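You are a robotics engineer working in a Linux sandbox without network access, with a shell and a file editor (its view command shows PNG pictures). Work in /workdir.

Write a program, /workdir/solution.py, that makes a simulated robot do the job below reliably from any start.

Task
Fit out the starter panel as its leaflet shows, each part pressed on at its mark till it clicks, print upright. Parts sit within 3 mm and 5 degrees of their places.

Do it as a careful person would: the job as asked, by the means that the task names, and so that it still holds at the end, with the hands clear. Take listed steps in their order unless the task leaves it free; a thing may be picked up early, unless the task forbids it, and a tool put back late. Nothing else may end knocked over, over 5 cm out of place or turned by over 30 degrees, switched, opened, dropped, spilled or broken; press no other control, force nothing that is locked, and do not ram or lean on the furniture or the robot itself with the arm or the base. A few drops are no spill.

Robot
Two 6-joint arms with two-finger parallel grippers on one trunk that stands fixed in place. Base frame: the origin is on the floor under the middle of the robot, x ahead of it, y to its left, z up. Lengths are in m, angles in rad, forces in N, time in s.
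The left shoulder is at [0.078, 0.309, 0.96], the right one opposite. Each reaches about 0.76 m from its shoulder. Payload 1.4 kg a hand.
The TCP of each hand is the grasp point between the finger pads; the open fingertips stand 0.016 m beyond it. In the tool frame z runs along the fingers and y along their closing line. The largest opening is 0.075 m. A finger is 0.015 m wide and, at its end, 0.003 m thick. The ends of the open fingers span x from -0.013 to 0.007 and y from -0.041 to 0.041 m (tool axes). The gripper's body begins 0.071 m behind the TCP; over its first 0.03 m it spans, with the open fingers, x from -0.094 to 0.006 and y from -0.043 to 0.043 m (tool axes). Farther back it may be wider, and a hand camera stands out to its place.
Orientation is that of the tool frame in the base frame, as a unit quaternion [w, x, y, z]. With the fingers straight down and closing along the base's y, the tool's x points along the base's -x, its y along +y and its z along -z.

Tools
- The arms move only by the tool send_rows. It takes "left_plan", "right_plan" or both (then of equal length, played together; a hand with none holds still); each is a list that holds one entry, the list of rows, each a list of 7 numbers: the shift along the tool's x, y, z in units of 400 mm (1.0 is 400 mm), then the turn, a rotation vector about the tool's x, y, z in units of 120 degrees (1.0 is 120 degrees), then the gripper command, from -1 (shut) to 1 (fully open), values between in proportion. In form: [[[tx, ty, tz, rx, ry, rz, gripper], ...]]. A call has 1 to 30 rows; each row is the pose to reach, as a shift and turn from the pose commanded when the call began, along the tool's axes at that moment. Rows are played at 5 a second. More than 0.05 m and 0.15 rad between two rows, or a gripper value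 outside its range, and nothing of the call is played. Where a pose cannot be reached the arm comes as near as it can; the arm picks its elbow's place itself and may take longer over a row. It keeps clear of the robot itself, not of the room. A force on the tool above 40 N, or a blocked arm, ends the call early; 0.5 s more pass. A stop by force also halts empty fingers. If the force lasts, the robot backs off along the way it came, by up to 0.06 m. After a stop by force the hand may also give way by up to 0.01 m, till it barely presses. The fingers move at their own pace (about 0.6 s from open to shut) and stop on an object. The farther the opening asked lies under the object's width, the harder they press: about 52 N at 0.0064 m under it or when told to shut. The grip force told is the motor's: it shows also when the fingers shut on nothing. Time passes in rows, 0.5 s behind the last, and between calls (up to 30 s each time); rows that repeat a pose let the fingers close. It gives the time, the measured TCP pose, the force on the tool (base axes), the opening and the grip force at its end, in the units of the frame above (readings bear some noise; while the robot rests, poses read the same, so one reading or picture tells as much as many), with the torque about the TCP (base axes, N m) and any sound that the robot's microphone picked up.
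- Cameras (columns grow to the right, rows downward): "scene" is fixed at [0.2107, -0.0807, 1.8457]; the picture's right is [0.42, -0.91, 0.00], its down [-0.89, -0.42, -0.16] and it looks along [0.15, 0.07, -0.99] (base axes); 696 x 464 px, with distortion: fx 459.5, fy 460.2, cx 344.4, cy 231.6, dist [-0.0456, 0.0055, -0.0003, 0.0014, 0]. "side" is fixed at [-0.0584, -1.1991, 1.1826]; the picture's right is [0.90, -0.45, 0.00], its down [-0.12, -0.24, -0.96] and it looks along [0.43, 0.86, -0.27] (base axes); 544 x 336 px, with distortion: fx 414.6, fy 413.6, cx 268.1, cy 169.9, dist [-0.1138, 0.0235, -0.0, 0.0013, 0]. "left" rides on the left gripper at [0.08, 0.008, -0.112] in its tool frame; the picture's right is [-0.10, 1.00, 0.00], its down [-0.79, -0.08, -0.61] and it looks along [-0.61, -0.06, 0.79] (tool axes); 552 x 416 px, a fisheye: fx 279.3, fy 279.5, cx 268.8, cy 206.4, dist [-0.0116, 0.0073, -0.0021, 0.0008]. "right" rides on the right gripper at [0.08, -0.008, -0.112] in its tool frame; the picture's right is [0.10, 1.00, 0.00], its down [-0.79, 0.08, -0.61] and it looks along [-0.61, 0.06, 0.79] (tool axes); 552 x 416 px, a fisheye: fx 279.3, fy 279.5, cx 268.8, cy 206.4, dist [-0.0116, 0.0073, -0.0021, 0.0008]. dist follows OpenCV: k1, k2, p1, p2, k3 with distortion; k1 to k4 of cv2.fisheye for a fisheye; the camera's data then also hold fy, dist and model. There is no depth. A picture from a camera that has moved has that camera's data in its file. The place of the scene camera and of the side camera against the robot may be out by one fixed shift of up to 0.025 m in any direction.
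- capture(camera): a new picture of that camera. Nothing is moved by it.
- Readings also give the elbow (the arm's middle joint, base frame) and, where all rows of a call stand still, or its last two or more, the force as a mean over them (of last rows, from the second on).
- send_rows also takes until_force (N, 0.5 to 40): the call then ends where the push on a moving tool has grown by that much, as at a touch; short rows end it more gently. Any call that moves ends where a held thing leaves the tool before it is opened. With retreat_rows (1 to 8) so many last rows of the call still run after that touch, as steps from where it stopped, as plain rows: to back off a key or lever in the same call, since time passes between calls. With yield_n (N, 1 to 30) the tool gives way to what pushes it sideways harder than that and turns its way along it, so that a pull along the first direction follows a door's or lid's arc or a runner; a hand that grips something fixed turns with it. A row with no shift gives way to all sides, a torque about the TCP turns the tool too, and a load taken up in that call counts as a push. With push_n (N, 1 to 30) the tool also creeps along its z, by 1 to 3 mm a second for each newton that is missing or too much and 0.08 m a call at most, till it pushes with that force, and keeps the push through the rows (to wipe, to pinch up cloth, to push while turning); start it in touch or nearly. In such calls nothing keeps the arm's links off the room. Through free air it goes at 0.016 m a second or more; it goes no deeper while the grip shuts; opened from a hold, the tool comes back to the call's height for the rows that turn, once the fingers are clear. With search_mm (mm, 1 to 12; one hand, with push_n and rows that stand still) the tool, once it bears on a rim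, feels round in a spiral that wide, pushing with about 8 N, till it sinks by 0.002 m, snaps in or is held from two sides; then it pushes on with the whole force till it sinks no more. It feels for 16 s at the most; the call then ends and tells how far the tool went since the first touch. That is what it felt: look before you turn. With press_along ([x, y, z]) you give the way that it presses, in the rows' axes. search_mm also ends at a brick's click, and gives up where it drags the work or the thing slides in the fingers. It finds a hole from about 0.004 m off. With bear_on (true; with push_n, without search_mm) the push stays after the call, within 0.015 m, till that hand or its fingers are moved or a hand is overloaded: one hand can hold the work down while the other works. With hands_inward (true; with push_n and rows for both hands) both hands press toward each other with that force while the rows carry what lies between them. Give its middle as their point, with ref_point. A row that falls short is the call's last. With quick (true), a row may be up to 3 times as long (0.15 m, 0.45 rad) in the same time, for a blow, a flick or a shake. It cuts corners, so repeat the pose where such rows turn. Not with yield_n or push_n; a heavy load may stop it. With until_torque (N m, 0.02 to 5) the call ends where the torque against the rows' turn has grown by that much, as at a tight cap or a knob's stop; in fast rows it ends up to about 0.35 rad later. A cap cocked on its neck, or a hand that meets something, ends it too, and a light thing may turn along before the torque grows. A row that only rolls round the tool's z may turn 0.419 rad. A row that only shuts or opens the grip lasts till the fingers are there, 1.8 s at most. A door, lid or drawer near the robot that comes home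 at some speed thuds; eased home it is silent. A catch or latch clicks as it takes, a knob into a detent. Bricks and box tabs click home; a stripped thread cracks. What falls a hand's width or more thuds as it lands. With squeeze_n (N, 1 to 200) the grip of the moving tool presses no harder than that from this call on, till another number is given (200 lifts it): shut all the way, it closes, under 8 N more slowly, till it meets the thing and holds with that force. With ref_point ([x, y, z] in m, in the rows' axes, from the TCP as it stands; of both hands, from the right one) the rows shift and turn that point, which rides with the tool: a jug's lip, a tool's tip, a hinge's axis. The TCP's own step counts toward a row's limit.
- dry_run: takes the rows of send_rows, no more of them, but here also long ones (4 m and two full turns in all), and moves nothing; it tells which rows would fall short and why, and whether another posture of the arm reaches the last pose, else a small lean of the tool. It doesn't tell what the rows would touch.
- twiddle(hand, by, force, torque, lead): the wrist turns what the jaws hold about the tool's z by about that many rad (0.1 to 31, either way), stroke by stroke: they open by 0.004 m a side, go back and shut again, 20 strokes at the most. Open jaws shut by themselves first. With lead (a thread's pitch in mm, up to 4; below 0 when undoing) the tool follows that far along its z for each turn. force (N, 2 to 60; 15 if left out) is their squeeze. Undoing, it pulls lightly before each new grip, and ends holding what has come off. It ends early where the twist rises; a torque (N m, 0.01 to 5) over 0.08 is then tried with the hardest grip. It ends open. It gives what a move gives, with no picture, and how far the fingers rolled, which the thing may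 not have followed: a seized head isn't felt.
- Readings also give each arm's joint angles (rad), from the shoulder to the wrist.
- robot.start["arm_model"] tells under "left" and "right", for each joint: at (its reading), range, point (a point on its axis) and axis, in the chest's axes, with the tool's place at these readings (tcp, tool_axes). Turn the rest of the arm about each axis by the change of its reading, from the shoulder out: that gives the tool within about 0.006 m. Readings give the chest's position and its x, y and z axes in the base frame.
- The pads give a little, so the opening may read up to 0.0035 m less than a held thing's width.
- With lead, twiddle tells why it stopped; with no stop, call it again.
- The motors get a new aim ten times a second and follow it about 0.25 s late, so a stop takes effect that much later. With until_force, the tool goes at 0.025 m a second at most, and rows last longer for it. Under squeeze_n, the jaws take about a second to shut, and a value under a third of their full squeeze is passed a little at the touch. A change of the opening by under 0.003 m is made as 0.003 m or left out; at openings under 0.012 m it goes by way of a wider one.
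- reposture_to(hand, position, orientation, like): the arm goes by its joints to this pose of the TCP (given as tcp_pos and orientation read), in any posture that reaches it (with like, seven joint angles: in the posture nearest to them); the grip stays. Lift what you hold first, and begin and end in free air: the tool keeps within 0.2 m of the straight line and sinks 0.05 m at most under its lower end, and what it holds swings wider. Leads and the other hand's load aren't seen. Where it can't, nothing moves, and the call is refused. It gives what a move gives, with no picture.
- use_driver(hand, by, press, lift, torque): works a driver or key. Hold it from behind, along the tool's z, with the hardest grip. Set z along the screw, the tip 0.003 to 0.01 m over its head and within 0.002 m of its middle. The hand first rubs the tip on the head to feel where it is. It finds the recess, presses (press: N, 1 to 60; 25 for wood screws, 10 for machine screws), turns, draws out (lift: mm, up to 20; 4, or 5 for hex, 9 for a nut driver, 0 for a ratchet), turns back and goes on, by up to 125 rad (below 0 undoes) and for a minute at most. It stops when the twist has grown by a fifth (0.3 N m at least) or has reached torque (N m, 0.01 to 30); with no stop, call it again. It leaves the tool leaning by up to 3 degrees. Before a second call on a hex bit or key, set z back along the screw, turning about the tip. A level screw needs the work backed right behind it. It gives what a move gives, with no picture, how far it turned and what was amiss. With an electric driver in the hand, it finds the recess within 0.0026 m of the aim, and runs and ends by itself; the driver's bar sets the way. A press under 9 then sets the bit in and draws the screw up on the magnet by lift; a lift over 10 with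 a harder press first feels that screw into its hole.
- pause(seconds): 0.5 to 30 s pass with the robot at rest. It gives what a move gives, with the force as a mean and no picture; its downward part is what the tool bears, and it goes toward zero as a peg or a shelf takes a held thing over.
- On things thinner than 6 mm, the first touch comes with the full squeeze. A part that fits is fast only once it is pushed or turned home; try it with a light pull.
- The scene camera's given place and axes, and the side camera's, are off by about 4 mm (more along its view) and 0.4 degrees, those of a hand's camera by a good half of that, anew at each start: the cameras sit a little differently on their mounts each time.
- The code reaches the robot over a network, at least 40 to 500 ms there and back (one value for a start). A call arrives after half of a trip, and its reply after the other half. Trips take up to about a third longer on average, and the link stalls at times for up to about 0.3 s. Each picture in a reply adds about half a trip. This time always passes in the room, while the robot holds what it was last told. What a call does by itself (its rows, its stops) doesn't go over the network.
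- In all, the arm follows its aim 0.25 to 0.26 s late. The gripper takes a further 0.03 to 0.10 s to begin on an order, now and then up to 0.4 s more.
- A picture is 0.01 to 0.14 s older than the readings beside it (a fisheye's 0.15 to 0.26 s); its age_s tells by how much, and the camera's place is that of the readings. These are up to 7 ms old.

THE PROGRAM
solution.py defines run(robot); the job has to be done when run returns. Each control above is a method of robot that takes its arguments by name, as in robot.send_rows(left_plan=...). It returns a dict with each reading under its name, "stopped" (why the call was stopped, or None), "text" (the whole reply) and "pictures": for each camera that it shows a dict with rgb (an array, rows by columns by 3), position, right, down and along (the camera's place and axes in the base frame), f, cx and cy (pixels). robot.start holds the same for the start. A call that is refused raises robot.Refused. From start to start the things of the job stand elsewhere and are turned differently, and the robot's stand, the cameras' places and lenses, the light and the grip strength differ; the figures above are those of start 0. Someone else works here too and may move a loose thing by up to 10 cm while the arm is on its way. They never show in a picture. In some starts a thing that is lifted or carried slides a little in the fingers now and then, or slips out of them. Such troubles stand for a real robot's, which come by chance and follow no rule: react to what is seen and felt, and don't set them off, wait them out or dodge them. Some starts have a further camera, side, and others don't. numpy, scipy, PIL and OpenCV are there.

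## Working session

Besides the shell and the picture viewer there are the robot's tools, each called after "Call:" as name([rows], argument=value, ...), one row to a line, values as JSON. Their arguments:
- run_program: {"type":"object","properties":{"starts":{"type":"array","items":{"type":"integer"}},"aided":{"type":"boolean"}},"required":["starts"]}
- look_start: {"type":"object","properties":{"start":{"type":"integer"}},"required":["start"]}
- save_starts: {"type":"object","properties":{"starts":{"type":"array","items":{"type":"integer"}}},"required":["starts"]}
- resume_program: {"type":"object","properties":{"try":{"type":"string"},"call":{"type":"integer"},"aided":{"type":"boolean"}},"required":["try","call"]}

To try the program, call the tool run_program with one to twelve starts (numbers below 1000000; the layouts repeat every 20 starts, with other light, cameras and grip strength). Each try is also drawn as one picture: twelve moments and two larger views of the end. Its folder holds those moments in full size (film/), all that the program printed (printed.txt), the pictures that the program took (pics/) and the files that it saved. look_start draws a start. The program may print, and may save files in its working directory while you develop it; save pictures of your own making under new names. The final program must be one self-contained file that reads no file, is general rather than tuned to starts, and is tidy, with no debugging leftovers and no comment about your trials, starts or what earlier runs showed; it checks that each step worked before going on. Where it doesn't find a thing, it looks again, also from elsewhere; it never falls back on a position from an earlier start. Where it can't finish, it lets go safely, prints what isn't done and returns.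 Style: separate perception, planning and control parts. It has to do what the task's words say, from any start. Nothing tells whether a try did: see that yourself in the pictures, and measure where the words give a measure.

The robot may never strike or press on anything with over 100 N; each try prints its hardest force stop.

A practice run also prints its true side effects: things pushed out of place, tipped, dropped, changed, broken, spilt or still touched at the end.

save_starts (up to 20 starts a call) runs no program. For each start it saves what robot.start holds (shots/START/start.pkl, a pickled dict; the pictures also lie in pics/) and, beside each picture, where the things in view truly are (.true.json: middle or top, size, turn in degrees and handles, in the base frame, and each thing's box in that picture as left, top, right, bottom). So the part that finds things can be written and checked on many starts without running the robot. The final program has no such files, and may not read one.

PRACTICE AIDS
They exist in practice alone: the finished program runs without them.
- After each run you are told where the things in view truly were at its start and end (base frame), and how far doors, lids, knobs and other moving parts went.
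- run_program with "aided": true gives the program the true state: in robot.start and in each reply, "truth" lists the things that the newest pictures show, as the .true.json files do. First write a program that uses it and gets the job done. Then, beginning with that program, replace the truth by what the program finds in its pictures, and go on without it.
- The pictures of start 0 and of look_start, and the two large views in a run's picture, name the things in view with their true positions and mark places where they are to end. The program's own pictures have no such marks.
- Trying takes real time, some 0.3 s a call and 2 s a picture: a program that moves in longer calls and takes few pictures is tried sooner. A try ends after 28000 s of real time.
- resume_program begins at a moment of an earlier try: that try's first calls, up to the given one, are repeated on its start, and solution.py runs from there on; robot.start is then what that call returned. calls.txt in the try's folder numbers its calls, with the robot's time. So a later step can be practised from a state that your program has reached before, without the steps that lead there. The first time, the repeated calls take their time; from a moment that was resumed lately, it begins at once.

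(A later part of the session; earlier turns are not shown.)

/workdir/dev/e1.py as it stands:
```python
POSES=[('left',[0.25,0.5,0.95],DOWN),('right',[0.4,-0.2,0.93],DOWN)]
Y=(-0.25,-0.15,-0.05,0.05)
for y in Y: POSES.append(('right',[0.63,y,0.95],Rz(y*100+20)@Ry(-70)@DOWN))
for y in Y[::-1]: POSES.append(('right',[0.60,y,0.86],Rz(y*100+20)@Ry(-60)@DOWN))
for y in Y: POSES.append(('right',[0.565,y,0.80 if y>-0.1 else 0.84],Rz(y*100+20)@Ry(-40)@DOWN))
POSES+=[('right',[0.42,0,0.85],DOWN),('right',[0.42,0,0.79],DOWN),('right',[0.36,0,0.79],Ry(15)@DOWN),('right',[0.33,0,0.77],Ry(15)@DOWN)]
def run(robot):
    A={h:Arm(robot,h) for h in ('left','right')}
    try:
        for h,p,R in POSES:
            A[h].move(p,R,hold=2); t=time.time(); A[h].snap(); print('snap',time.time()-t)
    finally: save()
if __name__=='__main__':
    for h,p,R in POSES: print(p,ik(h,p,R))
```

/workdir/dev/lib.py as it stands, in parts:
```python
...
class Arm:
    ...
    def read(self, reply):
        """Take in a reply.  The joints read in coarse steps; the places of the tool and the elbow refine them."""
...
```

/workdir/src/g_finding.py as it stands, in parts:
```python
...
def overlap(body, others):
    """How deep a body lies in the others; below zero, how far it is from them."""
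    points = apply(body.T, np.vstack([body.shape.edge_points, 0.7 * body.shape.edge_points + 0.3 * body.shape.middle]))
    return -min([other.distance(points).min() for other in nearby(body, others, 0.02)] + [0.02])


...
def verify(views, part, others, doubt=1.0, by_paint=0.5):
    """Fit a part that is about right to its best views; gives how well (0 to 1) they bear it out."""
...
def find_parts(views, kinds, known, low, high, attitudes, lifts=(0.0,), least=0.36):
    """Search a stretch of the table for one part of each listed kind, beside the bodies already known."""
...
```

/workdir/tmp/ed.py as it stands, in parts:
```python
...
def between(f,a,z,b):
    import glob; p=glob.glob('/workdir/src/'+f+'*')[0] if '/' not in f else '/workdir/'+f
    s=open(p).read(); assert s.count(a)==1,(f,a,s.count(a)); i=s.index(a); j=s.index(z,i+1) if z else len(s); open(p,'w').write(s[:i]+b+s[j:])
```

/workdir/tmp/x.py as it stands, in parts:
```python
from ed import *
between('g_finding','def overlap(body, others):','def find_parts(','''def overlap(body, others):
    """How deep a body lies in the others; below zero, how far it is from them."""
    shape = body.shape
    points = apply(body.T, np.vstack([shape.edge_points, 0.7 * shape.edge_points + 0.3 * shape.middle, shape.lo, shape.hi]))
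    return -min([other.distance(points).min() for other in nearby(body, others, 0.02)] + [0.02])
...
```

```bash
cd /workdir; cat src/h_planning.py src/i_regrasp.py
```

```text
# =============================================================================
# Planning: room for the hand, ways through the air, viewpoints and grasps
# =============================================================================

PAD = np.array([0.5, 0, 10]) * MM
PAD_POINTS = np.array([(x, 0, z) for z in (15, 12, 9, 6, 3, 0) for x in np.linspace(max(z - 19, -10), 5, 4)]) * MM
HAND_MARGINS = HAND_RADII + 0.04 * np.maximum(np.linalg.norm(HAND_CENTRES - PAD, axis=1) - 0.01, 0)
BEAM_MARGINS = HAND_RADII + np.where(HAND_CENTRES[:, 0] > 0.02, 5 * MM, 15 * MM)
HAND_CAMERA = np.array([0.08, 0, -0.112])
LINE_OF_SIGHT = unit(PAD - HAND_CAMERA)


def carry(T, points):
    """Points of a frame as the world sees them, for a batch of that frame's poses."""
    return points @ np.swapaxes(T[..., :3, :3], -1, -2) + T[..., None, :3, 3]


def hand_centres(tools, gaps):
    return carry(tools, HAND_CENTRES + np.multiply.outer(gaps, HAND_SIDES[:, None] * Y / 2))


def finger_edges(tools, gaps):
    """Points along the edges of the fingers' inner faces."""
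    return carry(tools, FINGER_EDGES * (1, 0, 1) + np.multiply.outer(gaps, FINGER_EDGES * Y / 2))


def room(centres, radii, bodies, enough=0.03):
    """For each set of spheres, the least distance to the bodies, counted up to `enough`."""
    least = np.full(centres.shape[:-1], enough)
    points, radii, flat = centres.reshape(-1, 3), np.broadcast_to(radii, least.shape).ravel(), least.reshape(-1)
    bottoms = points[:, 2] - radii - enough
    for body in bodies:
        corners = body.corners
        low, high = corners.min(0), corners.max(0)
        near = np.flatnonzero(bottoms < high[2])
        for k in (0, 1):
            near = near[np.abs(points[near, k] - (low[k] + high[k]) / 2) - radii[near] < enough + (high[k] - low[k]) / 2]
        if len(near):
            flat[near] = np.minimum(flat[near], body.distance(points[near]) - radii[near])
    return least.min(-1)


class Space:
    """What one arm has to keep clear of."""

    def __init__(self, calibration, obstacles):
        self.calibration, self.obstacles = calibration, obstacles

    def spheres(self, q, gaps):
        """The arm's spheres in the world, their radii, and their room from the robot's own body."""
        kinematics = self.calibration.kinematics
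        links, radii = kinematics.link_spheres(q)
        nominal = kinematics.forward(q)
        centres = np.concatenate([hand_centres(nominal, gaps), links], 1)
        own = room(centres, np.r_[BEAM_MARGINS, radii + 5 * MM], [Body(SHOULDER_BEAM, pose())])
        return carry(self.calibration.tool(q) @ np.linalg.inv(nominal), centres), np.r_[HAND_MARGINS, radii], own

    def clearance(self, q, gap, load=None):
        """Room round the arm, and round a load (a body in the tool frame), for a batch of readings."""
        centres, radii, own = self.spheres(q, gap)
        if load is not None:
            points = apply(load.T, load.shape.edge_points[::3])
            centres = np.concatenate([centres, carry(self.calibration.tool(q), points)], 1)
            radii = np.r_[radii, np.zeros(len(points))]
        return np.minimum(own + 0.01, room(centres, radii, self.obstacles + [BOARD, TABLE], 0.04))

    def raised(self, q, height):
        """Readings that have the hand higher and drawn in a little, turned as little as may be."""
        weights = np.array([1, 1, 1, 0.1, 0.1, 0.1])[:, None]
        for _ in range(3):
            jacobian = self.calibration.kinematics.jacobian(q, PAD) * weights
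            stiff = 1e-3 + 3e-4 / np.maximum(np.minimum(q - JOINT_LOW, JOINT_HIGH - q), 0.01) ** 2
            step = np.linalg.solve(jacobian.T @ jacobian + np.diag(stiff), jacobian[2] * height / 3)
            q = np.clip(q + step, JOINT_LOW + 0.05, JOINT_HIGH - 0.05)
        return q

    def route(self, start, goal, gap, load=None):
        """Waypoints of a short way with room to spare, or None."""
        def tips(q):
            return carry(self.calibration.kinematics.forward(q), np.array([PAD, (0.08, 0, -0.11), (-0.09, 0, -0.06)]))

        def shortfall(points):
            q = np.vstack([np.linspace(a, b, int(np.abs(b - a).max() / 0.04) + 2) for a, b in zip(points, points[1:])])
            away = np.linalg.norm(tips(q)[:, None] - tips(ends), axis=-1).max(-1)
            wanted = np.minimum((at_ends - 2 * MM + 0.15 * away).min(1), 0.028)
            clearance = self.clearance(q, gap, load)
            return (wanted - clearance).max(), clearance.min()

        ends = np.array([start, goal])
        at_ends = self.clearance(ends, gap, load)
        ups, downs = ([self.raised(q, height) for height in (0.03, 0.07, 0.12, 0.2)] for q in ends)
        ways = [[]] + [[q] for q in ups + downs] + [[a, b] for a in ups for b in downs]
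        random = np.random.default_rng(0)
        detours = []
        for _ in range(60):
            a, b = ups[random.integers(3)], downs[random.integers(3)]
            middle = self.raised(a + random.random(6) * (b - a) + random.normal(0, 0.3, 6), 0.05)
            detours += [[a, middle, b], [middle]]
        best = (np.inf, None)
        for group in (ways, detours):
            for way in sorted(group, key=lambda way: np.abs(np.diff([start, *way, goal], axis=0)).max(1).sum()):
                lack, least = shortfall([start, *way, goal])
                if lack <= 0:
                    return [*way, goal]
                if lack < best[0] and least > min(at_ends.min(), 0.012) - 4 * MM:
                    best = (lack, [*way, goal])
        return best[1]

    def viewpoints(self, point, distance, gap=FULL_GAP):
        """Readings from which the camera sees a point clear of the fingers, and the lines of sight."""
        sight = unit(np.array([-0.22, 0, 1]))
        T = np.tile(np.eye(4), (len(VIEW_TURNS), 1, 1))
        T[:, :3, :3] = VIEW_TURNS
        T[:, :3, 3] = point - VIEW_TURNS @ (distance * sight + self.calibration.mount[:3, 3])
        q = self.calibration.joints(T)
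        keep = np.flatnonzero(joint_slack(q) > 0.08)
        if len(keep):
            keep = keep[self.clearance(q[keep], gap) > 0.025]
        return q[keep], VIEW_TURNS[keep] @ sight


VIEW_TURNS = np.array([about(Z, heading) @ about(X, 180 - lean) @ about(Z, roll)
                       for lean in (0, 15, 30, 45) for heading in range(0, 360, 30 if lean else 360)
                       for roll in range(0, 360, 30)])


# Joints stick and then slip by at least a certain step, and end that step with some scatter.
LEAST_STEPS = np.array([1.5, 9, 8, 4, 5, 4]) * 0.001
STEP_SCATTER = np.array([1.3, 3, 4, 2.5, 1.7, 1.7]) * 0.001
JOINT_SETS = np.array(list(itertools.product((0, 1), repeat=6)))
SHOULDER, LIGHT_JOINTS = np.eye(6)[1], np.array([1, 0, 0, 1, 1, 0])
PLAIN_WEIGHTS = np.diag([1, 1, 1, 0.04, 0.04, 0.04])


def plan_nudge(jacobian, error):
    """The joint steps that best make up a small error; the fewer joints move, the less it scatters."""
    steps = np.linalg.pinv(jacobian * JOINT_SETS[:, None]) @ error * JOINT_SETS
    steps = np.sign(steps) * np.clip(np.abs(steps), LEAST_STEPS, 0.05)
    misses = ((error - steps @ jacobian.T) ** 2).sum(1) + 0.6 * JOINT_SETS @ ((STEP_SCATTER * jacobian) ** 2).sum(0)
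    return steps[misses.argmin()]


def sliding_weights(jacobian, height, levers):
    """Weights for a twist that count how far a point ends off sideways when the shoulder has made up its height."""
    weights = np.diag([1.0, 1, height, *levers])
    weights[:2, 2] = -jacobian[:2, 1] / jacobian[2, 1]
    return weights


class Grasps:
    """All the ways to pinch one kind of part: tool poses in its frame, widths, and how poor each hold is."""

    def __init__(self, shape):
        self.shape = shape
        self.lo, self.hi = shape.lo[:shape.solids], shape.hi[:shape.solids]
        volumes = (self.hi - self.lo).prod(1)
        self.balance = volumes @ (self.lo + self.hi) / 2 / volumes.sum()
        found = []
        for axis in range(3):
            first = np.roll(np.eye(3), axis - 1, 0)
            turns = np.array([about(np.eye(3)[axis], angle) @ first @ about(Z, flip)
                              for angle in np.arange(0, 360, 7.5 if axis == 1 else 15) for flip in (0, 180)])
            tried = []
            for index in np.flatnonzero(volumes > 0.22 * volumes.max()):
                unserved = turns
                for inset in (9.5 * MM, 4.5 * MM):
                    served = np.zeros(len(unserved), bool)
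                    for place in self._pad_places(index, axis, inset):
                        if len(unserved) and all(np.abs(place - other).max() > 3 * MM for other in tried):
                            tried.append(place)
                            found.append(self._pinch(axis, place, unserved))
                            served |= np.isfinite(found[-1][2])
                    unserved = unserved[~served | (axis == 1) & (unserved[:, 2, 2] < -0.75)]
        T, width, cost = (np.concatenate(column) for column in zip(*found))
        self.T, self.width, self.cost = (column[np.isfinite(cost)] for column in (T, width, cost))

    def _pad_places(self, index, axis, inset):
        """Spots on a box's faces across an axis: in their middle, and as near to each side as a fingertip gets
        when the part lies on that side."""
        low, high = self.lo[index], self.hi[index]
        return map(np.array, itertools.product(*(
            [0] if k == axis else [(low[k] + high[k]) / 2, low[k] + inset, high[k] - inset] for k in range(3))))

    def _pinch(self, axis, place, turns):
        plane = [k for k in range(3) if k != axis]
        T = np.array([pose(R, place - R @ PAD) for R in turns])
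        pads = carry(T, PAD_POINTS)[:, :, None, plane]
        covered = ((pads > self.lo[:, plane]) & (pads < self.hi[:, plane])).all(3)
        upper = np.where(covered, self.hi[:, axis], -1).max(2)
        lower = np.where(covered, self.lo[:, axis], 1).min(2)
        top, bottom = upper.max(1, keepdims=True), lower.min(1, keepdims=True)
        contact = ((upper > top - MM) & (lower < bottom + MM)).mean(1)
        T[:, axis, 3] = (top + bottom)[:, 0] / 2
        width = (top - bottom)[:, 0]
        clear = room(hand_centres(T, width + 16 * MM), HAND_MARGINS, [Body(self.shape, pose())], 8 * MM)
        x, _, z = np.moveaxis(carry(np.linalg.inv(T), self.shape.corners) - HAND_CAMERA, -1, 0)
        unseen = (np.abs(np.arctan2(-x, z) - 0.45) > 0.48).mean(1)
        cost = (1.5 * (1 - contact) + 15 * np.linalg.norm((place - self.balance)[plane]) + 2 * np.exp(-clear / (2 * MM))
                + 4 * unseen * (self.shape.radius > 0.08))
        return T, width, np.where((contact > 0.3) & (clear > 0.9 * MM) & (width > 5 * MM) & (width < 60 * MM), cost, np.inf)


@functools.lru_cache(maxsize=None)
def grasps_of(kind):
    return Grasps(kind.shape)


# =============================================================================
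# Planning: which hand takes a part how, and where it sets it down to take it anew
# =============================================================================

HOVER = 0.05
JAW_ROOM, SHOULDER_ROOM = 14 * MM, 4 * MM
HARDEST_PRESS = 31.0

# `reach` is the tool's pose in the part's frame before the fingers shut, `grasp` after.
Hold = collections.namedtuple("Hold", "hand reach opening grasp width")
Move = collections.namedtuple("Move", "part hold destination pressing cost")

# Fingers that come in askew turn the part square as they shut: (degrees, change of the tool's pose).
SKEWS = [(0, pose())] + [(abs(angle), shift(PAD) @ pose(about(axis, angle)) @ shift(-PAD))
                         for axis in (X, Z) for angle in (-18, -9, 9, 18)]


def way_out(tools):
    """Upwards, as nearly as the open fingers can leave a part that way."""
    closing = tools[..., :3, 1]
    return unit(Z - closing * closing[..., 2:])


def approach(part, hold, height, aside):
    """A tool pose on the way to a hold: so high over it, and so far towards the part's top."""
    tool = part.T @ shift(aside * Z) @ hold.reach
    return shift(height * way_out(tool)) @ tool


class Planner:
    """Finds the easiest chain of picks and set-downs that brings one part to a goal."""

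    MOVE_COST = 2.0

    def __init__(self, calibrations, obstacles, part, hold=None):
        """`hold` tells how the part is in a hand already."""
        self.spaces = {hand: Space(calibrations[hand], obstacles) for hand in HANDS}
        self.obstacles, self.part, self.hold, self.grasps = obstacles, part, hold, grasps_of(part.kind)
        self.attitude = max(ATTITUDES, key=lambda attitude: attitude[2] @ part.T[2, :3])

    def strain(self, hand, tools, widths, pressing=False, grace=0.0, degrees=0):
        """How awkward each tool pose is for an arm; infinite where it can't be had, even with `grace` less room."""
        space = self.spaces[hand]
        calibration, openings = space.calibration, self._opening(widths, degrees)
        strain = np.full(len(tools), np.inf)
        index = np.flatnonzero((tools[:, 2, 2] < -0.25) & (np.abs(tools[:, 2, 1]) < 0.7))
        above = tools[index]
        above[:, :3, 3] += HOVER * way_out(above)
        q, q_above = calibration.joints(tools[index]), calibration.joints(above)
        slack = np.minimum(joint_slack(q), joint_slack(q_above) + 0.03)
        if pressing:
            aims = q - HARDEST_PRESS * calibration.jacobian(q, PAD)[:, 2] / JOINT_STIFFNESS
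            slack = np.minimum(slack, joint_slack(aims) + 0.08)
        keep = slack > (0.05 if grace else 0.09)
        if keep.any():
            index, q, q_above, slack = index[keep], q[keep], q_above[keep], slack[keep]
            centres, radii, own = space.spheres(q, openings[index])
            near = own < 0.03
            if near.any():
                own[near] = np.minimum(own[near], space.spheres(q_above[near], openings[index][near])[2])
            ground = room(centres, radii, [BOARD, TABLE], 0.012)
            things = np.minimum(np.maximum(own, own / 4), room(centres, radii, self.obstacles, 0.018))
            cost = np.exp(-ground / (3 * MM)) + 2 * np.exp(-slack / 0.15) + 6 * (1 + tools[index, 2, :3] @ LINE_OF_SIGHT) ** 2
            if pressing:
                things = np.minimum(things, room(finger_edges(tools[index], widths[index]), 0.5 * MM, self.obstacles, 0.018))
                cost += 5 * (1 + tools[index, 2, 2]) + 3 * np.exp((JOINT_LOW[2] - q[:, 2]) / 0.3)
            else:
                hidden = room(carry(tools[index], np.linspace(HAND_CAMERA, PAD, 10)[1:-1]), 0, self.obstacles, 3 * MM) < 2 * MM
                cost += 1.5 * (1 + tools[index, 2, 2]) + 3 * hidden
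            lack = np.maximum(np.maximum(-ground, 0.5 * MM - things), 0)
            cost += 2.5 * np.exp(-things / (4 * MM)) + 6 * lack / MM
            strain[index] = np.where(lack < grace + (0.2 if pressing else 1.2) * MM, cost, np.inf)
        return strain

    def allows(self, hold):
        """Whether a hold, chosen earlier, will still do."""
        tools, widths = (self.part.T @ hold.reach)[None], np.array([hold.opening - JAW_ROOM])
        return np.isfinite(self.strain(hold.hand, tools, widths, grace=2 * MM)[0])

    def can_press(self, seat):
        """Whether the part can be pressed on as it lies in the hand."""
        return np.isfinite(self._first_move(seat[None], None, 0, True).cost)

    def _table(self, hand, poses, columns, pressing=False):
        """Strain of the chosen grasps (a mask) on the part at each pose."""
        table = np.full((len(poses), len(self.grasps.T)), np.inf, np.float32)
        index = np.flatnonzero(np.broadcast_to(columns, len(self.grasps.T)))
        batch = 2500 // (len(index) + 1) + 1
        for first in range(0, len(poses) if len(index) else 0, batch):
            tools = poses[first:first + batch, None] @ self.grasps.T[index]
            widths = np.tile(self.grasps.width[index], len(tools))
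            table[first:first + batch, index] = self.strain(hand, tools.reshape(-1, 4, 4), widths, pressing).reshape(len(tools), -1)
        if pressing:
            table += 80 * np.hypot(*carry(self.grasps.T, PAD[None])[:, 0, :2].T)
        return table

    def picks(self):
        """For each hand and grasp, the cost of taking the part from where it is, and the skew to do it with."""
        picks = {}
        for hand in HANDS:
            costs = []
            for degrees, skew in SKEWS:
                tools, openings = self.part.T @ self.grasps.T @ skew, self._opening(self.grasps.width, degrees)
                cost = self.strain(hand, tools, self.grasps.width, degrees=degrees) + self.grasps.cost + self.MOVE_COST
                index = np.flatnonzero(np.isfinite(cost))
                if len(index):
                    cost[index] += self._pick_hazards(tools[index], openings[index], degrees)
                costs.append(cost)
            picks[hand] = np.min(costs, 0), np.argmin(costs, 0)
        return picks

    def _pick_hazards(self, tools, openings, degrees):
        """The cost of a hold like one that has failed, and of coming in askew."""
        cost = np.zeros(len(tools))
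        for reach in self.part.fumbled:
            cost += 3 * (np.abs(carry(tools - self.part.T @ reach, np.array([PAD, HAND_CAMERA]))).max((1, 2)) < 0.025)
        if degrees:
            clear = room(hand_centres(tools, openings), HAND_MARGINS, [self.part], 5 * MM)
            cost += np.where(clear > 1.5 * MM, 1.5 + 0.1 * degrees + 2 * np.exp(-clear / (2 * MM)), np.inf)
        return cost

    @staticmethod
    def _opening(width, degrees):
        return np.minimum(width + JAW_ROOM + 0.4 * MM * degrees, FULL_GAP)

    @property
    def easiest_pick(self):
        return self.MOVE_COST if self.hold else min(costs.min() for costs, _ in self.picks.values())

    def _usable(self, hand):
        """The grasps that a first move may have."""
        return False if self.hold else np.isfinite(self.picks[hand][0])

    def _first_move(self, poses, tables, to_go, pressing):
        """The best move to one of some poses, each with a cost that is still to come."""
        if self.hold:
            widths, grace = np.full(len(poses), self.hold.width), (1 if pressing else 3) * MM
            costs = to_go + self.strain(self.hold.hand, poses @ self.hold.grasp, widths, pressing, grace)
            return Move(self.part, self.hold, poses[costs.argmin()], pressing, costs.min() + self.MOVE_COST)
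        moves = []
        for hand, (picks, skews) in self.picks.items():
            costs = picks + tables[hand] + to_go[:, None]
            row, column = np.unravel_index(costs.argmin(), costs.shape)
            grasp, width, (degrees, skew) = self.grasps.T[column], self.grasps.width[column], SKEWS[skews[column]]
            hold = Hold(hand, grasp @ skew, self._opening(width, degrees), grasp, width)
            moves.append(Move(self.part, hold, poses[row], pressing, costs.min()))
        return min(moves, key=lambda move: move.cost)

    def resting_poses(self, attitudes, count=12):
        """Poses on free spots of the board, and how cramped each is."""
        shape = self.part.shape
        spots = np.array([(side * x, y, BOARD_Z) for side in SIDES
                          for x in np.arange(0.135, 0.331, 0.015) for y in np.arange(-0.165, 0.1, 0.015)])
        free = room(spots[:, None] + 0.01 * Z, 0, self.obstacles, 0.1)
        merit = np.minimum(free, 0.08) - 0.1 * remoteness(spots)
        poses = []
        for number in range(count):
            spot = spots[merit.argmax()]
            merit[np.linalg.norm(spots - spot, axis=1) < 0.07] = -1
            for attitude, yaw in itertools.product(attitudes, range(10 * (number % 3), 360, 30)):
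                T = pose(about(Z, yaw) @ attitude, spot) @ shift(-shape.middle)
                poses.append(shift((BOARD_Z - apply(T, shape.corners)[:, 2].min()) * Z) @ T)
        poses = np.array(poses)
        points = carry(poses, shape.edge_points[::3])
        gaps = room(points, 0, self.obstacles)
        keep = (gaps > 8 * MM) & (BOARD.distance(points * (1.01, 1.02, 0) + BOARD_Z * Z).max(1) < 0.1 * MM)
        keep[gaps.argmax()] = True
        return poses[keep], 3 * np.exp(-gaps[keep] / (8 * MM))

    def towards(self, seat):
        """The next move that brings the part towards being pressed on at a seat; its cost is infinite if none does."""
        goals = np.array([seat, seat @ HALF_TURN][:1 + self.part.kind.symmetric])
        ends = {hand: self._table(hand, goals, True, True) for hand in HANDS}
        best = self._first_move(goals, ends, np.zeros(len(goals)), True)
        floor = min(ends[hand].min() for hand in HANDS) + self.easiest_pick
        for stops, attitudes in ((1, ATTITUDES[:1]), (2, [np.eye(3), self.attitude]), (3, ATTITUDES[:5])):
            if np.isinf(floor) or best.cost < floor + stops * (self.MOVE_COST + 2.5):
                break
            poses, cramped = self.resting_poses(attitudes)
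            tables = {hand: self._table(hand, poses, self._usable(hand) | np.isfinite(ends[hand]).any(0) | (stops > 1))
                      for hand in HANDS}
            onward = {hand: ends[hand].min(0) for hand in HANDS}
            for _ in range(stops):
                to_go = cramped + self.MOVE_COST + np.min(
                    [(tables[hand] + (self.grasps.cost + onward[hand])).min(1) for hand in HANDS], 0)
                onward = {hand: np.minimum(onward[hand], (tables[hand] + to_go[:, None]).min(0)) for hand in HANDS}
            best = min(best, self._first_move(poses, tables, to_go, False), key=lambda move: move.cost)
        return best

    def aside(self):
        """The move that sets the part down on a free and handy spot, standing if it can."""
        poses, cramped = self.resting_poses([np.eye(3), self.attitude])
        tables = {hand: self._table(hand, poses, self._usable(hand)) for hand in HANDS}
        return self._first_move(poses, tables, cramped + 10 * remoteness(poses[:, :3, 3]) + 5 * (poses[:, 2, 2] < 0.9), False)


def remoteness(points):
    """How far points are from the places beside the panel where the hands work best."""
    return np.hypot(np.abs(points[:, 0]) - 0.22, points[:, 1] + 0.03)


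def plan_seat(scene, step, seat):
    """A seat as it suits the part under it or to its left, and how much farther left the part could go."""
    if step.base:
        base = next(part for part in scene.fitted if part.kind is step.base.kind)
        change = to_twist(inverse(seat) @ base.T @ inverse(step.base.seat) @ seat)
        return seat @ from_twist(change * (1, 1, 0, 0, 0, 1)), np.inf
    if step.kind is COVER:
        return seat, np.inf
    edges = [part.corners[:, 0].max() for part in scene.fitted if abs(part.middle[1] - seat[1, 3]) < 0.02]
    limit = max(edges + [FIXED_STOP[1] * MM]) - apply(seat, step.kind.shape.corners)[:, 0].min()
    aside = np.clip(limit + 0.1 * MM, -0.3 * MM, 0.9 * MM)
    return shift(aside * X) @ seat, aside - limit


def plan_step(calibrations, scene, step, spared=()):
    """The next move for a step of the leaflet, or None.  It may be that of another part: one that is in the
    way, or that this step would shut in.  `spared` are parts that were already moved for such a reason."""
    def planner(part, *without, more=()):
        return Planner(calibrations, scene.obstacles(part, *without) + list(more), part)

    kind, seat = step.kind, step.seat
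    ghost = Body(kind.shape, seat)
    others = [part for part in scene.loose if part not in spared]
    for part in nearby(ghost, others, 0.12):
        if part.kind is not kind and planner(part, more=[ghost]).easiest_pick > max(planner(part).easiest_pick + 1, 6):
            move = planner(part).aside()
            if np.isfinite(move.cost):
                return move
    candidates = [part for part in scene.loose if part.kind is kind]
    move = min((planner(part).towards(seat) if part.print_known else planner(part).aside() for part in candidates),
               key=lambda move: move.cost + 10 * (not move.part.print_known))
    if np.isfinite(move.cost):
        return move
    for part in candidates:
        crowd = sorted(nearby(part, others, 0.08), key=lambda other: other.distance(part.middle))
        crowd.sort(key=lambda other: np.isinf(planner(part, other).easiest_pick))
        for other in crowd:
            move = planner(other).aside()
            if np.isfinite(move.cost):
                return move
    return None
```

```bash
cd /workdir; cat src/c_kit.py src/b_shapes.py; cat dev/y0.py dev/mk.sh dev/build.sh; cat tmp/lg.py tmp/ed.py
```

```text
# =============================================================================
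# The kit.  The world frame is the panel's: the origin in the middle of the plate's
# face, x to the right along the rails, y towards the leaflet, z up.  A part's frame
# is the same when it sits upright, with the origin under its middle.
# =============================================================================

RAIL_Y, RAIL_SEAT, FIXED_STOP = 72, 0.4, (-94.4, -84.8)
BOARD_Z, TABLE_Z = -7.8 * MM, -16.8 * MM
SIDES = (-1, 1)


class Kind:
    """A kind of part; a symmetric one has no print and is the same when turned half round about its z."""

    def __init__(self, name, solids, patches=(), words=()):
        self.name, self.shape, self.symmetric = name, Shape(solids, patches), not words
        self.printed = Shape(solids, list(patches) + list(words))
        self.weight = 12500 * sum(np.diff(bounds, axis=0).prod() for _, bounds in solids)


class Part(Body):
    """One part.  `facing` sums up the evidence that its pose has the print the right way round;
    `fumbled` lists the tool poses, in its frame, in which picking it has failed."""

    def __init__(self, kind, T):
        super().__init__(kind.shape, T)
        self.kind, self.facing, self.seated, self.fumbled = kind, 0.0, False, []

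    @property
    def print_known(self):
        return self.kind.symmetric or self.facing > 2


def rail_body(paint, width, length, height):
    """A housing on two feet that straddle the rail."""
    return [box(paint, width, length, (6.5, height))] + [
        box(paint, width, (side * 18, side * length / 2), (0, 6.5)) for side in SIDES]


def wire_holes(places, length, height, size):
    return [box("ink", around(x, size), (side * length / 2, side * (length / 2 - 1)), around(height, size))
            for x in places for side in SIDES]


def breaker(name, poles, toggle):
    width = 17.65 * len(poles)
    return Kind(name,
                rail_body("white", width, 80, 46) + [
                    box("white", width, 44.6, (46, 67.2)), box(toggle, width - 5.3, (-14.9, -7.3), (67.2, 73.8))],
                wire_holes(poles, 80, 34.5, 7.5) + [box("black", around(x, 10), (-17, 0.9), (66, 67.2)) for x in poles],
                [box("grey", 13, (12.5, 16), (66, 67.2))])


def terminal(paint, label):
    return Kind(paint + " terminal", rail_body(paint, 11.8, 49.8, 35.8) + [box(paint, 11.8, 17.8, (35.8, 42.1))],
                [box(label, 9.6, 12.6, (41, 42.1))])


WIDE_BREAKER = breaker("wide breaker", (-17.7, 0, 17.7), "red")
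NARROW_BREAKER = breaker("narrow breaker", (0,), "black")
TIMER = Kind("timer",
             rail_body("navy", 21.8, 80, 45.8) + [
                 box("navy", 21.8, 44.6, (45.8, 66.9)), box("white", 13.5, around(7.5, 13), (66.9, 70.2))],
             wire_holes((-5, 5), 80, 36, 6), [box("grey", 17, (-14.5, -10), (66, 66.9))])
CONTACTOR = Kind("contactor",
                 rail_body("black", 44.8, 76, 29.9) + [
                     box("light", 44.8, 76, (29.9, 53.9)), box("light", 44.8, 45.9, (53.9, 74)),
                     box("blue", 24, 17.5, (74, 78.8))],
                 wire_holes((-16.6, -5.5, 5.5, 16.6), 76, 43, 6),
                 [box("slate", around(x, 7), (16, 20.3), (73, 74)) for x in (-15.4, -5.1, 5.1, 15.4)]
                 + [box("slate", x, (-18.8, -14.3), (73, 74)) for x in ((-16, 4), (6, 9), (11.3, 15.8))])
OVERLOAD = Kind("overload relay",
                rail_body("slate", 44.8, 72, 47.7) + [
                    box("light", 44.8, 42, (47.7, 70)), box("blue", around(-11, 12), around(3, 12), (70, 72.8)),
                    box("red", around(6.7, 7), around(7.6, 7), (70, 72.8)),
                    box("blue", around(15.4, 7), around(7.6, 7), (70, 72.8))],
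                words=[box("slate", 33, (-14.5, -10.5), (69, 70))])
SOCKET = Kind("relay socket", rail_body("black", 26.9, 58, 19.8) + [box("black", 26.9, 32, (19.8, 29.9))],
              [box("slot", around(side * 6.5, 2.6), 21, (29, 29.9)) for side in SIDES])
CONTACT_BLOCK = Kind("contact block", [box("black", 43.9, 46, (0, 23.8)), box("black", 43.9, 19.8, (23.8, 32.3))],
                     [box("white", 35, 12.7, (31, 32.3))])
RELAY = Kind("orange relay", [box("orange", 20.4, 26.6, (9.9, 41)), box("black", 20.4, 26.6, (6.2, 9.9))] + [
    box("unknown", around(side * 6.2, 1), 20, (0, 6.2)) for side in SIDES])
GREY_TERMINAL, BLUE_TERMINAL = terminal("grey", "white"), terminal("blue", "white")
GREEN_TERMINAL = terminal("green", "yellow")
END_STOP = Kind("end stop", rail_body("black", 9.5, 47.8, 32.4))
COVER = Kind("duct cover", [box("duct", 190, 29.6, (8.4, 10))] + [
    box("duct", 190, (side * 12.8, side * 14.8), (0, 8.4)) for side in SIDES])


# A step of the leaflet: the part's kind and place, the height over that place at which it meets the rim of
# what it goes on, and the earlier step whose part that is, if any.
Step = collections.namedtuple("Step", "kind seat rim base")


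def rail_steps(y, *places):
    return [Step(kind, shift(np.array([x, y, RAIL_SEAT]) * MM), 6.9 * MM, None) for kind, x in places]


def step_on(base_kind, kind, height, rim):
    base = next(step for step in STEPS if step.kind is base_kind)
    return Step(kind, base.seat @ shift(height * MM * Z), rim * MM, base)


STEPS = rail_steps(RAIL_Y, (WIDE_BREAKER, -57.8), (NARROW_BREAKER, -22.0), (NARROW_BREAKER, -3.8), (TIMER, 16.7),
                   (SOCKET, 41.8), (END_STOP, 60.7))
STEPS += rail_steps(-RAIL_Y, (CONTACTOR, -61.8), (OVERLOAD, -16.2), (GREY_TERMINAL, 12.9), (GREY_TERMINAL, 25.5),
                    (GREY_TERMINAL, 38.1), (BLUE_TERMINAL, 50.7), (GREEN_TERMINAL, 63.3), (END_STOP, 74.6))
STEPS += [step_on(CONTACTOR, CONTACT_BLOCK, 74, 4.8), step_on(SOCKET, RELAY, 23.8, 6.1),
          Step(COVER, shift(21.6 * MM * Z), 8.4 * MM, None)]

MARKS = {1: (-84.1, -31.1, -13.0, 5.3, 28.0, 55.6, 65.6), -1: (-84.0, -38.9, 6.7, 19.4, 31.9, 44.5, 57.2, 69.6, 79.7)}


def panel_shape():
    """The plate with its printed marks, two rails with their fixed stops, and the toothed duct."""
    solids = [box("steel", 219, 251.2, (-3, 0)), box("slate", 190, 24.6, (0, 1.5))]
    patches, lines = [], []
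    for side in SIDES:
        y, marks = side * RAIL_Y, MARKS[side]
        solids += [box("steel", 200, around(y, 26.4), (0, 0.9)), box("black", FIXED_STOP, around(y, 47.5), (1, 33.2)),
                   box("slate", 190, (side * 11, side * 12.3), (0, 6.5)),
                   box("unknown", 190, (side * 11, side * 12.3), (6.5, 30))]
        patches += [box("ink", around(-62.1 + 25 * k, 13.7), around(y, 5), (0.5, 0.9)) for k in range(6)]
        for edge in SIDES:
            solids += [box("steel", 200, (y + edge * 12.4, y + edge * 13.2), (0, 6.3)),
                       box("steel", 200, (y + edge * 12.4, y + edge * 17.3), (6.3, 7.3))]
            lines += [((marks[0], y + edge * 41.7, 0), (marks[-1], y + edge * 41.7, 0))]
            lines += [((x, y + edge * 20, 0), (x, y + edge * 40, 0)) for x in marks]
    return Shape(solids, patches, lines, spacing=5 * MM)


PANEL = Body(panel_shape(), pose())
BOARD = Body(Shape([box("wood", 740, (-195, 135), (-16.8, -7.8))], spacing=12 * MM), pose())
TABLE = Body(Shape([box("table", 3000, 3000, (-60, -16.8))], spacing=1), pose())
LEAFLET = Shape([box("paper", 420, (0, 2), (0, 297)), box("unknown", 330, (2, 110), (0, 200))], spacing=12 * MM)
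HALF_TURN = pose(about(Z, 180))
ATTITUDES = [np.eye(3)] + [about(axis, angle) for axis in (Y, X) for angle in (90, -90)] + [about(X, 180)]


# =============================================================================
# Models.  Things are unions of coloured boxes, given in millimetres.
# =============================================================================

PAINTS = {
    "wood": (162, 119, 72), "table": (122, 116, 97), "steel": (185, 172, 153), "duct": (135, 127, 113),
    "white": (200, 182, 152), "light": (180, 164, 139), "grey": (150, 138, 120), "slate": (85, 77, 65),
    "black": (58, 52, 44), "ink": (40, 36, 31), "navy": (55, 80, 105), "blue": (58, 78, 120),
    "green": (72, 126, 65), "orange": (184, 92, 25), "red": (150, 55, 40), "yellow": (195, 165, 59),
    "slot": (12, 11, 10), "paper": (215, 196, 168), "unknown": (110, 105, 100),
}
PAINT = {name: index for index, name in enumerate(PAINTS)}
PAINT_RGB = np.array(list(PAINTS.values()), float)
CORNER_SIGNS = np.array(list(itertools.product((0, 1), repeat=3)))


def box(paint, x, y, z):
    """A box from three spans; a single number is a width centred on zero."""
    spans = [(-s / 2, s / 2) if np.isscalar(s) else sorted(s) for s in (x, y, z)]
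    return PAINT[paint], np.array(spans, float).T * MM


def around(middle, width):
    return middle - width / 2, middle + width / 2


class Shape:
    """Solid boxes, flush patches of other paint on them, and thin printed lines."""

    def __init__(self, solids, patches=(), lines=(), spacing=3 * MM):
        boxes = list(solids) + list(patches)
        self.solids = len(solids)
        self.paint = np.array([b[0] for b in boxes])
        proud = 2e-7 * np.arange(len(boxes))[:, None]
        self.lo = np.array([b[1][0] for b in boxes]) - proud
        self.hi = np.array([b[1][1] for b in boxes]) + proud
        self.low, self.high = self.lo.min(0), self.hi.max(0)
        self.middle, self.size = (self.low + self.high) / 2, self.high - self.low
        self.radius = np.linalg.norm(self.size) / 2
        self.corners = np.vstack([np.where(CORNER_SIGNS, hi, lo)
                                  for lo, hi in zip(self.lo[:self.solids], self.hi[:self.solids])])
        self._sample_edges(lines, spacing)

    def paint_at(self, points):
        """The paint at each point, -1 in the air."""
        found = np.full(len(points), -1)
        for paint, lo, hi in zip(self.paint, self.lo, self.hi):
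            found[((points > lo) & (points < hi)).all(1)] = paint
        return found

    def _sample_edges(self, lines, spacing):
        points, axes = [], []
        for (lo, hi), axis in itertools.product(zip(self.lo, self.hi), range(3)):
            count = int(round((hi[axis] - lo[axis]) / spacing))
            for signs in CORNER_SIGNS[CORNER_SIGNS[:, axis] == 0]:
                along = np.tile(np.where(signs, hi, lo), (count, 1))
                along[:, axis] += (np.arange(count) + 0.5) / max(count, 1) * (hi[axis] - lo[axis])
                points.append(along)
                axes += [axis] * count
        points, axes = np.vstack(points), np.array(axes)
        u, v = (0.1 * MM * np.eye(3)[(axes + k) % 3] for k in (1, 2))
        a, b, c, d = (self.paint_at(points + offset) for offset in (u + v, u - v, -u - v, v - u))
        exposed = np.min([a, b, c, d], 0) < 0
        seam = ((a == b) & (c == d)) | ((a == d) & (b == c))
        keep = np.flatnonzero(exposed & ~seam & (np.max([a, b, c, d], 0) != PAINT["unknown"]))
        keep = keep[np.sort(np.unique((points[keep] / (0.3 * MM)).round(), axis=0, return_index=True)[1])]
        points, tangents = [points[keep]], [np.eye(3)[axes[keep]]]
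        for start, end in np.reshape(lines, (-1, 2, 3)) * MM:
            count = int(round(np.linalg.norm(end - start) / spacing))
            points.append(start + (np.arange(count)[:, None] + 0.5) / count * (end - start))
            tangents.append(np.tile(unit(end - start), (count, 1)))
        self.edge_points, self.edge_tangents = np.vstack(points), np.vstack(tangents)
        self.edge_printed = np.arange(len(self.edge_points)) >= len(keep)

    def cast(self, origin, rays, solids_only=False):
        """First hit of each ray: its distance in ray lengths (inf for none) and the box."""
        count = self.solids if solids_only else len(self.lo)
        origin = np.broadcast_to(origin, rays.shape).astype(np.float32)
        slope = (1 / np.where(rays == 0, 1e-12, rays)).astype(np.float32)
        lo, hi = self.lo[:count].astype(np.float32), self.hi[:count].astype(np.float32)
        enter, leave = np.float32(0), np.float32(np.inf)
        for k in range(3):
            a = (lo[:, k, None] - origin[:, k]) * slope[:, k]
            b = (hi[:, k, None] - origin[:, k]) * slope[:, k]
            enter, leave = np.maximum(enter, np.minimum(a, b)), np.minimum(leave, np.maximum(a, b))
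        enter[enter >= leave] = np.inf
        return enter.min(0), enter.argmin(0)

    def distance(self, points):
        """Signed distance of points (any leading dimensions) from the solid."""
        nearest = np.inf
        x, y, z = np.moveaxis(points, -1, 0)
        for lo, hi in zip(self.lo[:self.solids], self.hi[:self.solids]):
            a, b, c = (np.abs(v - (p + q) / 2) - (q - p) / 2 for v, p, q in zip((x, y, z), lo, hi))
            outside = np.sqrt(np.maximum(a, 0) ** 2 + np.maximum(b, 0) ** 2 + np.maximum(c, 0) ** 2)
            nearest = np.minimum(nearest, outside + np.minimum(np.maximum(np.maximum(a, b), c), 0))
        return nearest


class Body:
    """A shape at a pose in the world."""

    def __init__(self, shape, T):
        self.shape, self.T = shape, T

    @property
    def middle(self):
        return apply(self.T, self.shape.middle)

    @property
    def corners(self):
        return apply(self.T, self.shape.corners)

    def distance(self, points):
        return self.shape.distance(apply(inverse(self.T), points))


def cast(bodies, origin, rays, solids_only=False):
    """First hit of unit rays from one origin: distance, paint and index of the body (-1 for none)."""
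    depth = np.full(len(rays), np.inf)
    paint, owner = np.full((2, len(rays)), -1)
    for index, body in enumerate(bodies):
        to_middle = body.middle - origin
        near = np.flatnonzero(to_middle @ to_middle - (rays @ to_middle) ** 2 < body.shape.radius ** 2)
        if len(near):
            hit, which = body.shape.cast(apply(inverse(body.T), origin), rays[near] @ body.T[:3, :3], solids_only)
            first = hit < depth[near]
            near = near[first]
            depth[near], paint[near], owner[near] = hit[first], body.shape.paint[which[first]], index
    return depth, paint, owner

# ---- dev
import pickle,time,sys,builtins
np.set_printoptions(suppress=True,linewidth=200,precision=1)
cv2.setNumThreads(1)
OUT=open('out.txt','w'); LOGF=open('log.pkl','wb'); CUR={}; N=[0]; CELL=[None]; T0=time.time(); SB=[0]
CAP_MIN=90; CAP_CALLS=1800; CAP_SB=3; ONLY=None; GO_ON=True
class Cap(BaseException): pass
class Skip(BaseException): pass
def print(*a,file=None,**k):
    if file: builtins.print(*a,file=file,**k)
def variant():
    v=N[0]%2==0; note('   snug',v); return v
def flush():
    if CUR: pickle.dump(dict(CUR),LOGF); LOGF.flush(); CUR.clear()
def note(*a,end='\n',look=None,move=None,setback=0,**k):
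    if a: print(*a,file=OUT,flush=True,end=end)
    CUR.update(k)
    if setback:
        SB[0]+=1
        if SB[0]>CAP_SB: raise Skip()
    if look:
        c,v=look; a=c.arm; CELL[0]=c
        CUR.update(T=v.T,tool=a.tool,q=a.q,drift=a.drift,gap=a.gap,torques=a.torques,match=v.match,parts=[(p.kind.name,p.T,p.seated,p.facing) for p in c.scene.parts],load=c.scene.parts.index(c.load) if c.load else None,leaflet=c.scene.leaflet and c.scene.leaflet.T,
                   cal={h:(x.values,x.base,x.mount) for h,x in c.calibrations.items()})
        if c.scene.parts or v.match<.45: note('    #%d m%.2f e%.1f'%(N[0],v.match,1000*np.linalg.norm(apply(v.T,[0,0,.15])-apply(CUR['before'],[0,0,.15]))),end='')
    if move:
        s,m=move; s=[x is s for x in STEPS].index(True); CUR['step']=s
        note('STEP',s,m.part.kind.name,m.hold.hand,'press' if m.pressing else 'down','cost %.1f'%m.cost,'at',m.part.middle*1000,'up',m.part.T[2,:3],'z',(m.part.T@m.hold.reach)[:3,2],'pad',apply(m.hold.grasp,PAD)*1000,'y',m.hold.grasp[:3,1],'#',N[0],'cpu %.0f'%time.process_time(),'min %.0f'%((time.time()-T0)/60))
class Rec:
    def __init__(s,r): s.r=r; s.start=r.start; s.Refused=r.Refused
    def __getattr__(s,n):
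        def f(**k):
            if N[0]>CAP_CALLS or time.time()-T0>60*CAP_MIN: raise Cap()
            flush(); N[0]+=1; rep=getattr(s.r,n)(**k); r=dict(rep); r.pop('text',0)
            if n=='capture':
                p=dict(r['pictures'][k['camera']]); p['rgb']=cv2.imencode('.jpg',np.asarray(p['rgb']),[1,97,cv2.IMWRITE_JPEG_SAMPLING_FACTOR,0x111111])[1]; r['pictures']=p
            CUR.update(n=N[0],kind=n,rep=r,cam=k.get('camera'),held=CELL[0] and CELL[0].load and CELL[0].load.kind.name,tq=CELL[0] and CELL[0].arm.torques)
            odd={x:rep[x] for x in rep if x not in s.start and x!='truth' and 'mean' not in x and 'allow' not in x and 'stop' not in x}
            if n!='capture' and (odd or rep.get('stopped')): note('   !!',N[0],odd,rep.get('stopped'))
            return rep
        return f
def run(robot):
    import traceback
    CUR.update(n=0,kind='start',rep={k:v for k,v in robot.start.items() if k!='pictures'}); res=''
    try:
        cell=Workcell(Rec(robot)); cell.start_up(); note('MISSING',[k.name for k in cell.scene.missing])
        for i,step in enumerate(STEPS):
            if ONLY and i not in ONLY: continue
            if step.base and not any(p.kind is step.base.kind for p in cell.scene.fitted): continue
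            SB[0]=0
            try: ok=do_step(cell,step)
            except Skip: ok=False
            except Exception:
                note(traceback.format_exc()); ok=False; res+='E'
                if res.count('E')>1: raise
            res+=('.' if not SB[0] else str(SB[0])) if ok else 'F'
            if not ok:
                note('FAILED',i)
                if not GO_ON: break
        cell.free_hand(); cell.park()
    except Cap: note('CAP'); res+=' cap'
    except Exception: note(traceback.format_exc()); res+=' exc'
    finally: flush(); note('END calls',N[0],'cpu %.0f'%time.process_time()); builtins.print(res,N[0],'calls %.0f min'%((time.time()-T0)/60))
#!/bin/bash
cd /workdir; bash dev/build.sh; (echo "import os; os.environ['OPENBLAS_NUM_THREADS']='1'"; cat dev/lib.py; for f in "$@"; do cat dev/$f.py; done) > solution.py; python -m py_compile solution.py
#!/bin/bash
cd /workdir; cat src/[a-z]_*.py > dev/lib.py; (cat dev/lib.py; echo; echo "def note(*a,**k): pass") > dev/libn.py
from sv import *
def readlog(run):
    L=[]
    with open(f'/workdir/runs/{run}/log.pkl','rb') as f:
        while True:
            try: L.append(pickle.load(f))
            except (EOFError,pickle.UnpicklingError): return L
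def view(l):
    p=dict(l['rep']['pictures']); p['rgb']=cv2.imdecode(p['rgb'],1); v=View(p,l['T']); v.block_hand(l['tool'],l['gap']); v.l=l
    v.cast=colour_cast(v,[PANEL,BOARD,TABLE]+parts(l)); return v
def parts(l):
    P=[]
    for k,T,s,f in l['parts']:
        p=Part(KIND[k],T); p.seated=s; p.facing=f; P.append(p)
    return P
def scene(l):
    S=Scene(); S.parts=parts(l); S.leaflet=None if l['leaflet'] is None else Body(LEAFLET,l['leaflet']); return S
def cals(l):
    C={}
    for h,(v,b,m) in l['cal'].items():
        c=Calibration(Kinematics(h),b,m); c.values=v; C[h]=c
    return C
def img(l): return cv2.imdecode(l['rep']['pictures']['rgb'],1)
def sub(f,a,b,n=1):
    import glob; p=glob.glob('/workdir/src/'+f+'*')[0] if '/' not in f else '/workdir/'+f
    s=open(p).read(); assert s.count(a)>=1 and (n==0 or s.count(a)==n),(f,a,s.count(a)); open(p,'w').write(s.replace(a,b))
def between(f,a,z,b):
    import glob; p=glob.glob('/workdir/src/'+f+'*')[0] if '/' not in f else '/workdir/'+f
    s=open(p).read(); assert s.count(a)==1,(f,a,s.count(a)); i=s.index(a); j=s.index(z,i+1) if z else len(s); open(p,'w').write(s[:i]+b+s[j:])
```

```bash
cd /workdir/tmp; python - <<'EOF'
s=open('x.py').read()
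s=s.replace("between('g_finding','def overlap(body, others):','def find_parts(',","between('g_finding','def overlap(body, others):','def verify(',")
s=s.replace("shape.middle, shape.lo, shape.hi]))","shape.middle, shape.corners]))")
open('x.py','w').write(s)
EOF
python x.py; cd ..; bash dev/build.sh; grep -n "lay_flat" src/*; cat tmp/e1.py tmp/e2.py tmp/e3.py; ls /tmp/*.pkl
```

```text
src/g_finding.py:202:def lay_flat(part, others):
src/g_finding.py:221:        if part.seated or lay_flat(part, others):
# cache: pictures on which a loose part was confirmed, and those with in-hand fits
from lg import *
from q4 import world
import re,glob
C=[];H=[]
for run in sys.argv[1:]:
    L=readlog(run); W=world(L); L={l['n']:l for l in L}; n=0
    for s in open(f'/workdir/runs/{run}/out.txt'):
        m=re.search(r'#(\d+) m\S+ e\S+\s+(confirm (.*?) ([\d.]+) moved|load \[)',s)
        if not m or int(m.group(1)) not in L or s.count('#')>1: continue
        l=L[int(m.group(1))]
        if 'T' not in l: continue
        P=parts(l); pad=apply(l['tool'],PAD)
        if m.group(3):
            c=[i for i,p in enumerate(P) if p.kind.name==m.group(3)]; i=min(c,key=lambda i:np.linalg.norm(P[i].middle-pad))
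        else: i=l['load']
        p=P[i]; tr=[t for t in l['rep']['truth'] if NAMES.get(t['name']) is p.kind]
        if not tr: continue
        t=min(tr,key=lambda t:np.linalg.norm(apply(inverse(W),t['centre'])-p.middle)); c=apply(inverse(W),t['centre'])
        l={k:l[k] for k in ('n','T','tool','gap','parts','leaflet','load')}|{'rep':{'pictures':l['rep']['pictures']}}
        (C if m.group(3) else H).append((run,l,i,c,t.get('tilt',0)))
print(len(C),len(H)); pickle.dump(C,open('/tmp/e_C.pkl','wb')); pickle.dump(H,open('/tmp/e_H.pkl','wb'))
from lg import *
import collections
mode=sys.argv[1]; tag=sys.argv[2]; R=[]
for run,l,i,c,tt in pickle.load(open(f'/tmp/e_{mode}.pkl','rb')):
    S=scene(l); p=S.parts[i]; v=view(l); tilt=lambda:np.degrees(np.arccos(np.clip(p.T[2,2],-1,1)))
    e0=(p.middle-c)*1000; t0=tilt()-tt
    if mode=='C':
        M=[]; import libn; libn.note=lambda *a,**k:M.append(a); ok=S.confirm([v],p); m=float(M[-1][2])
    else:
        M=[]; import libn; libn.note=lambda *a,**k:M.append(a); ok=S.track_load(v,l['tool'],p); m=max(map(float,M[-1][1]))
    R.append((run,l['n'],p.kind.name,p.seated,e0,t0,(p.middle-c)*1000,tilt()-tt,m,ok))
pickle.dump(R,open(f'/tmp/r_{mode}_{tag}.pkl','wb'))
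import sys,pickle,numpy as np
np.set_printoptions(precision=1,suppress=True)
mode=sys.argv[1]; A={t:pickle.load(open(f'/tmp/r_{mode}_{t}.pkl','rb')) for t in sys.argv[2:] if t[0]!='-'}
N=lambda e:np.linalg.norm(e)
for k in sorted({r[2] for r in list(A.values())[0]})+['']:
    s='%-15s'%k
    for j,(t,R) in enumerate(A.items()):
        R=[r for r in R if k in r[2] and N(r[4])<15]
        if j==0: s+='n%3d before %.2f %.2f'%(len(R),np.sqrt(np.mean([N(r[4])**2 for r in R])),np.sqrt(np.mean([r[5]**2 for r in R])))
        s+=' | %s %.2f %.2f bad %2d m %.2f/%.2f no %d'%(t,np.sqrt(np.mean([N(r[6])**2 for r in R])),np.sqrt(np.mean([r[7]**2 for r in R])),sum(N(r[6])>3 or abs(r[7])>3 for r in R),np.mean([r[8] for r in R]),np.percentile([r[8] for r in R],5),sum(not r[9] for r in R))
    print(s)
if '-v' in sys.argv:
    for r in list(A.values())[-1]:
        if N(r[4])<15 and (N(r[6])>3.5 or abs(r[7])>3.5 or not r[9]): print(r[0][2:3],r[0][9:],r[1],r[2][:10],'S'*r[3],r[4],'%.0f'%r[5],'>',r[6],'%.0f'%r[7],'m%.2f'%r[8])
/tmp/e_C.pkl
/tmp/e_H.pkl
/tmp/r_C_old.pkl
/tmp/r_H_n1.pkl
/tmp/r_H_old.pkl
```

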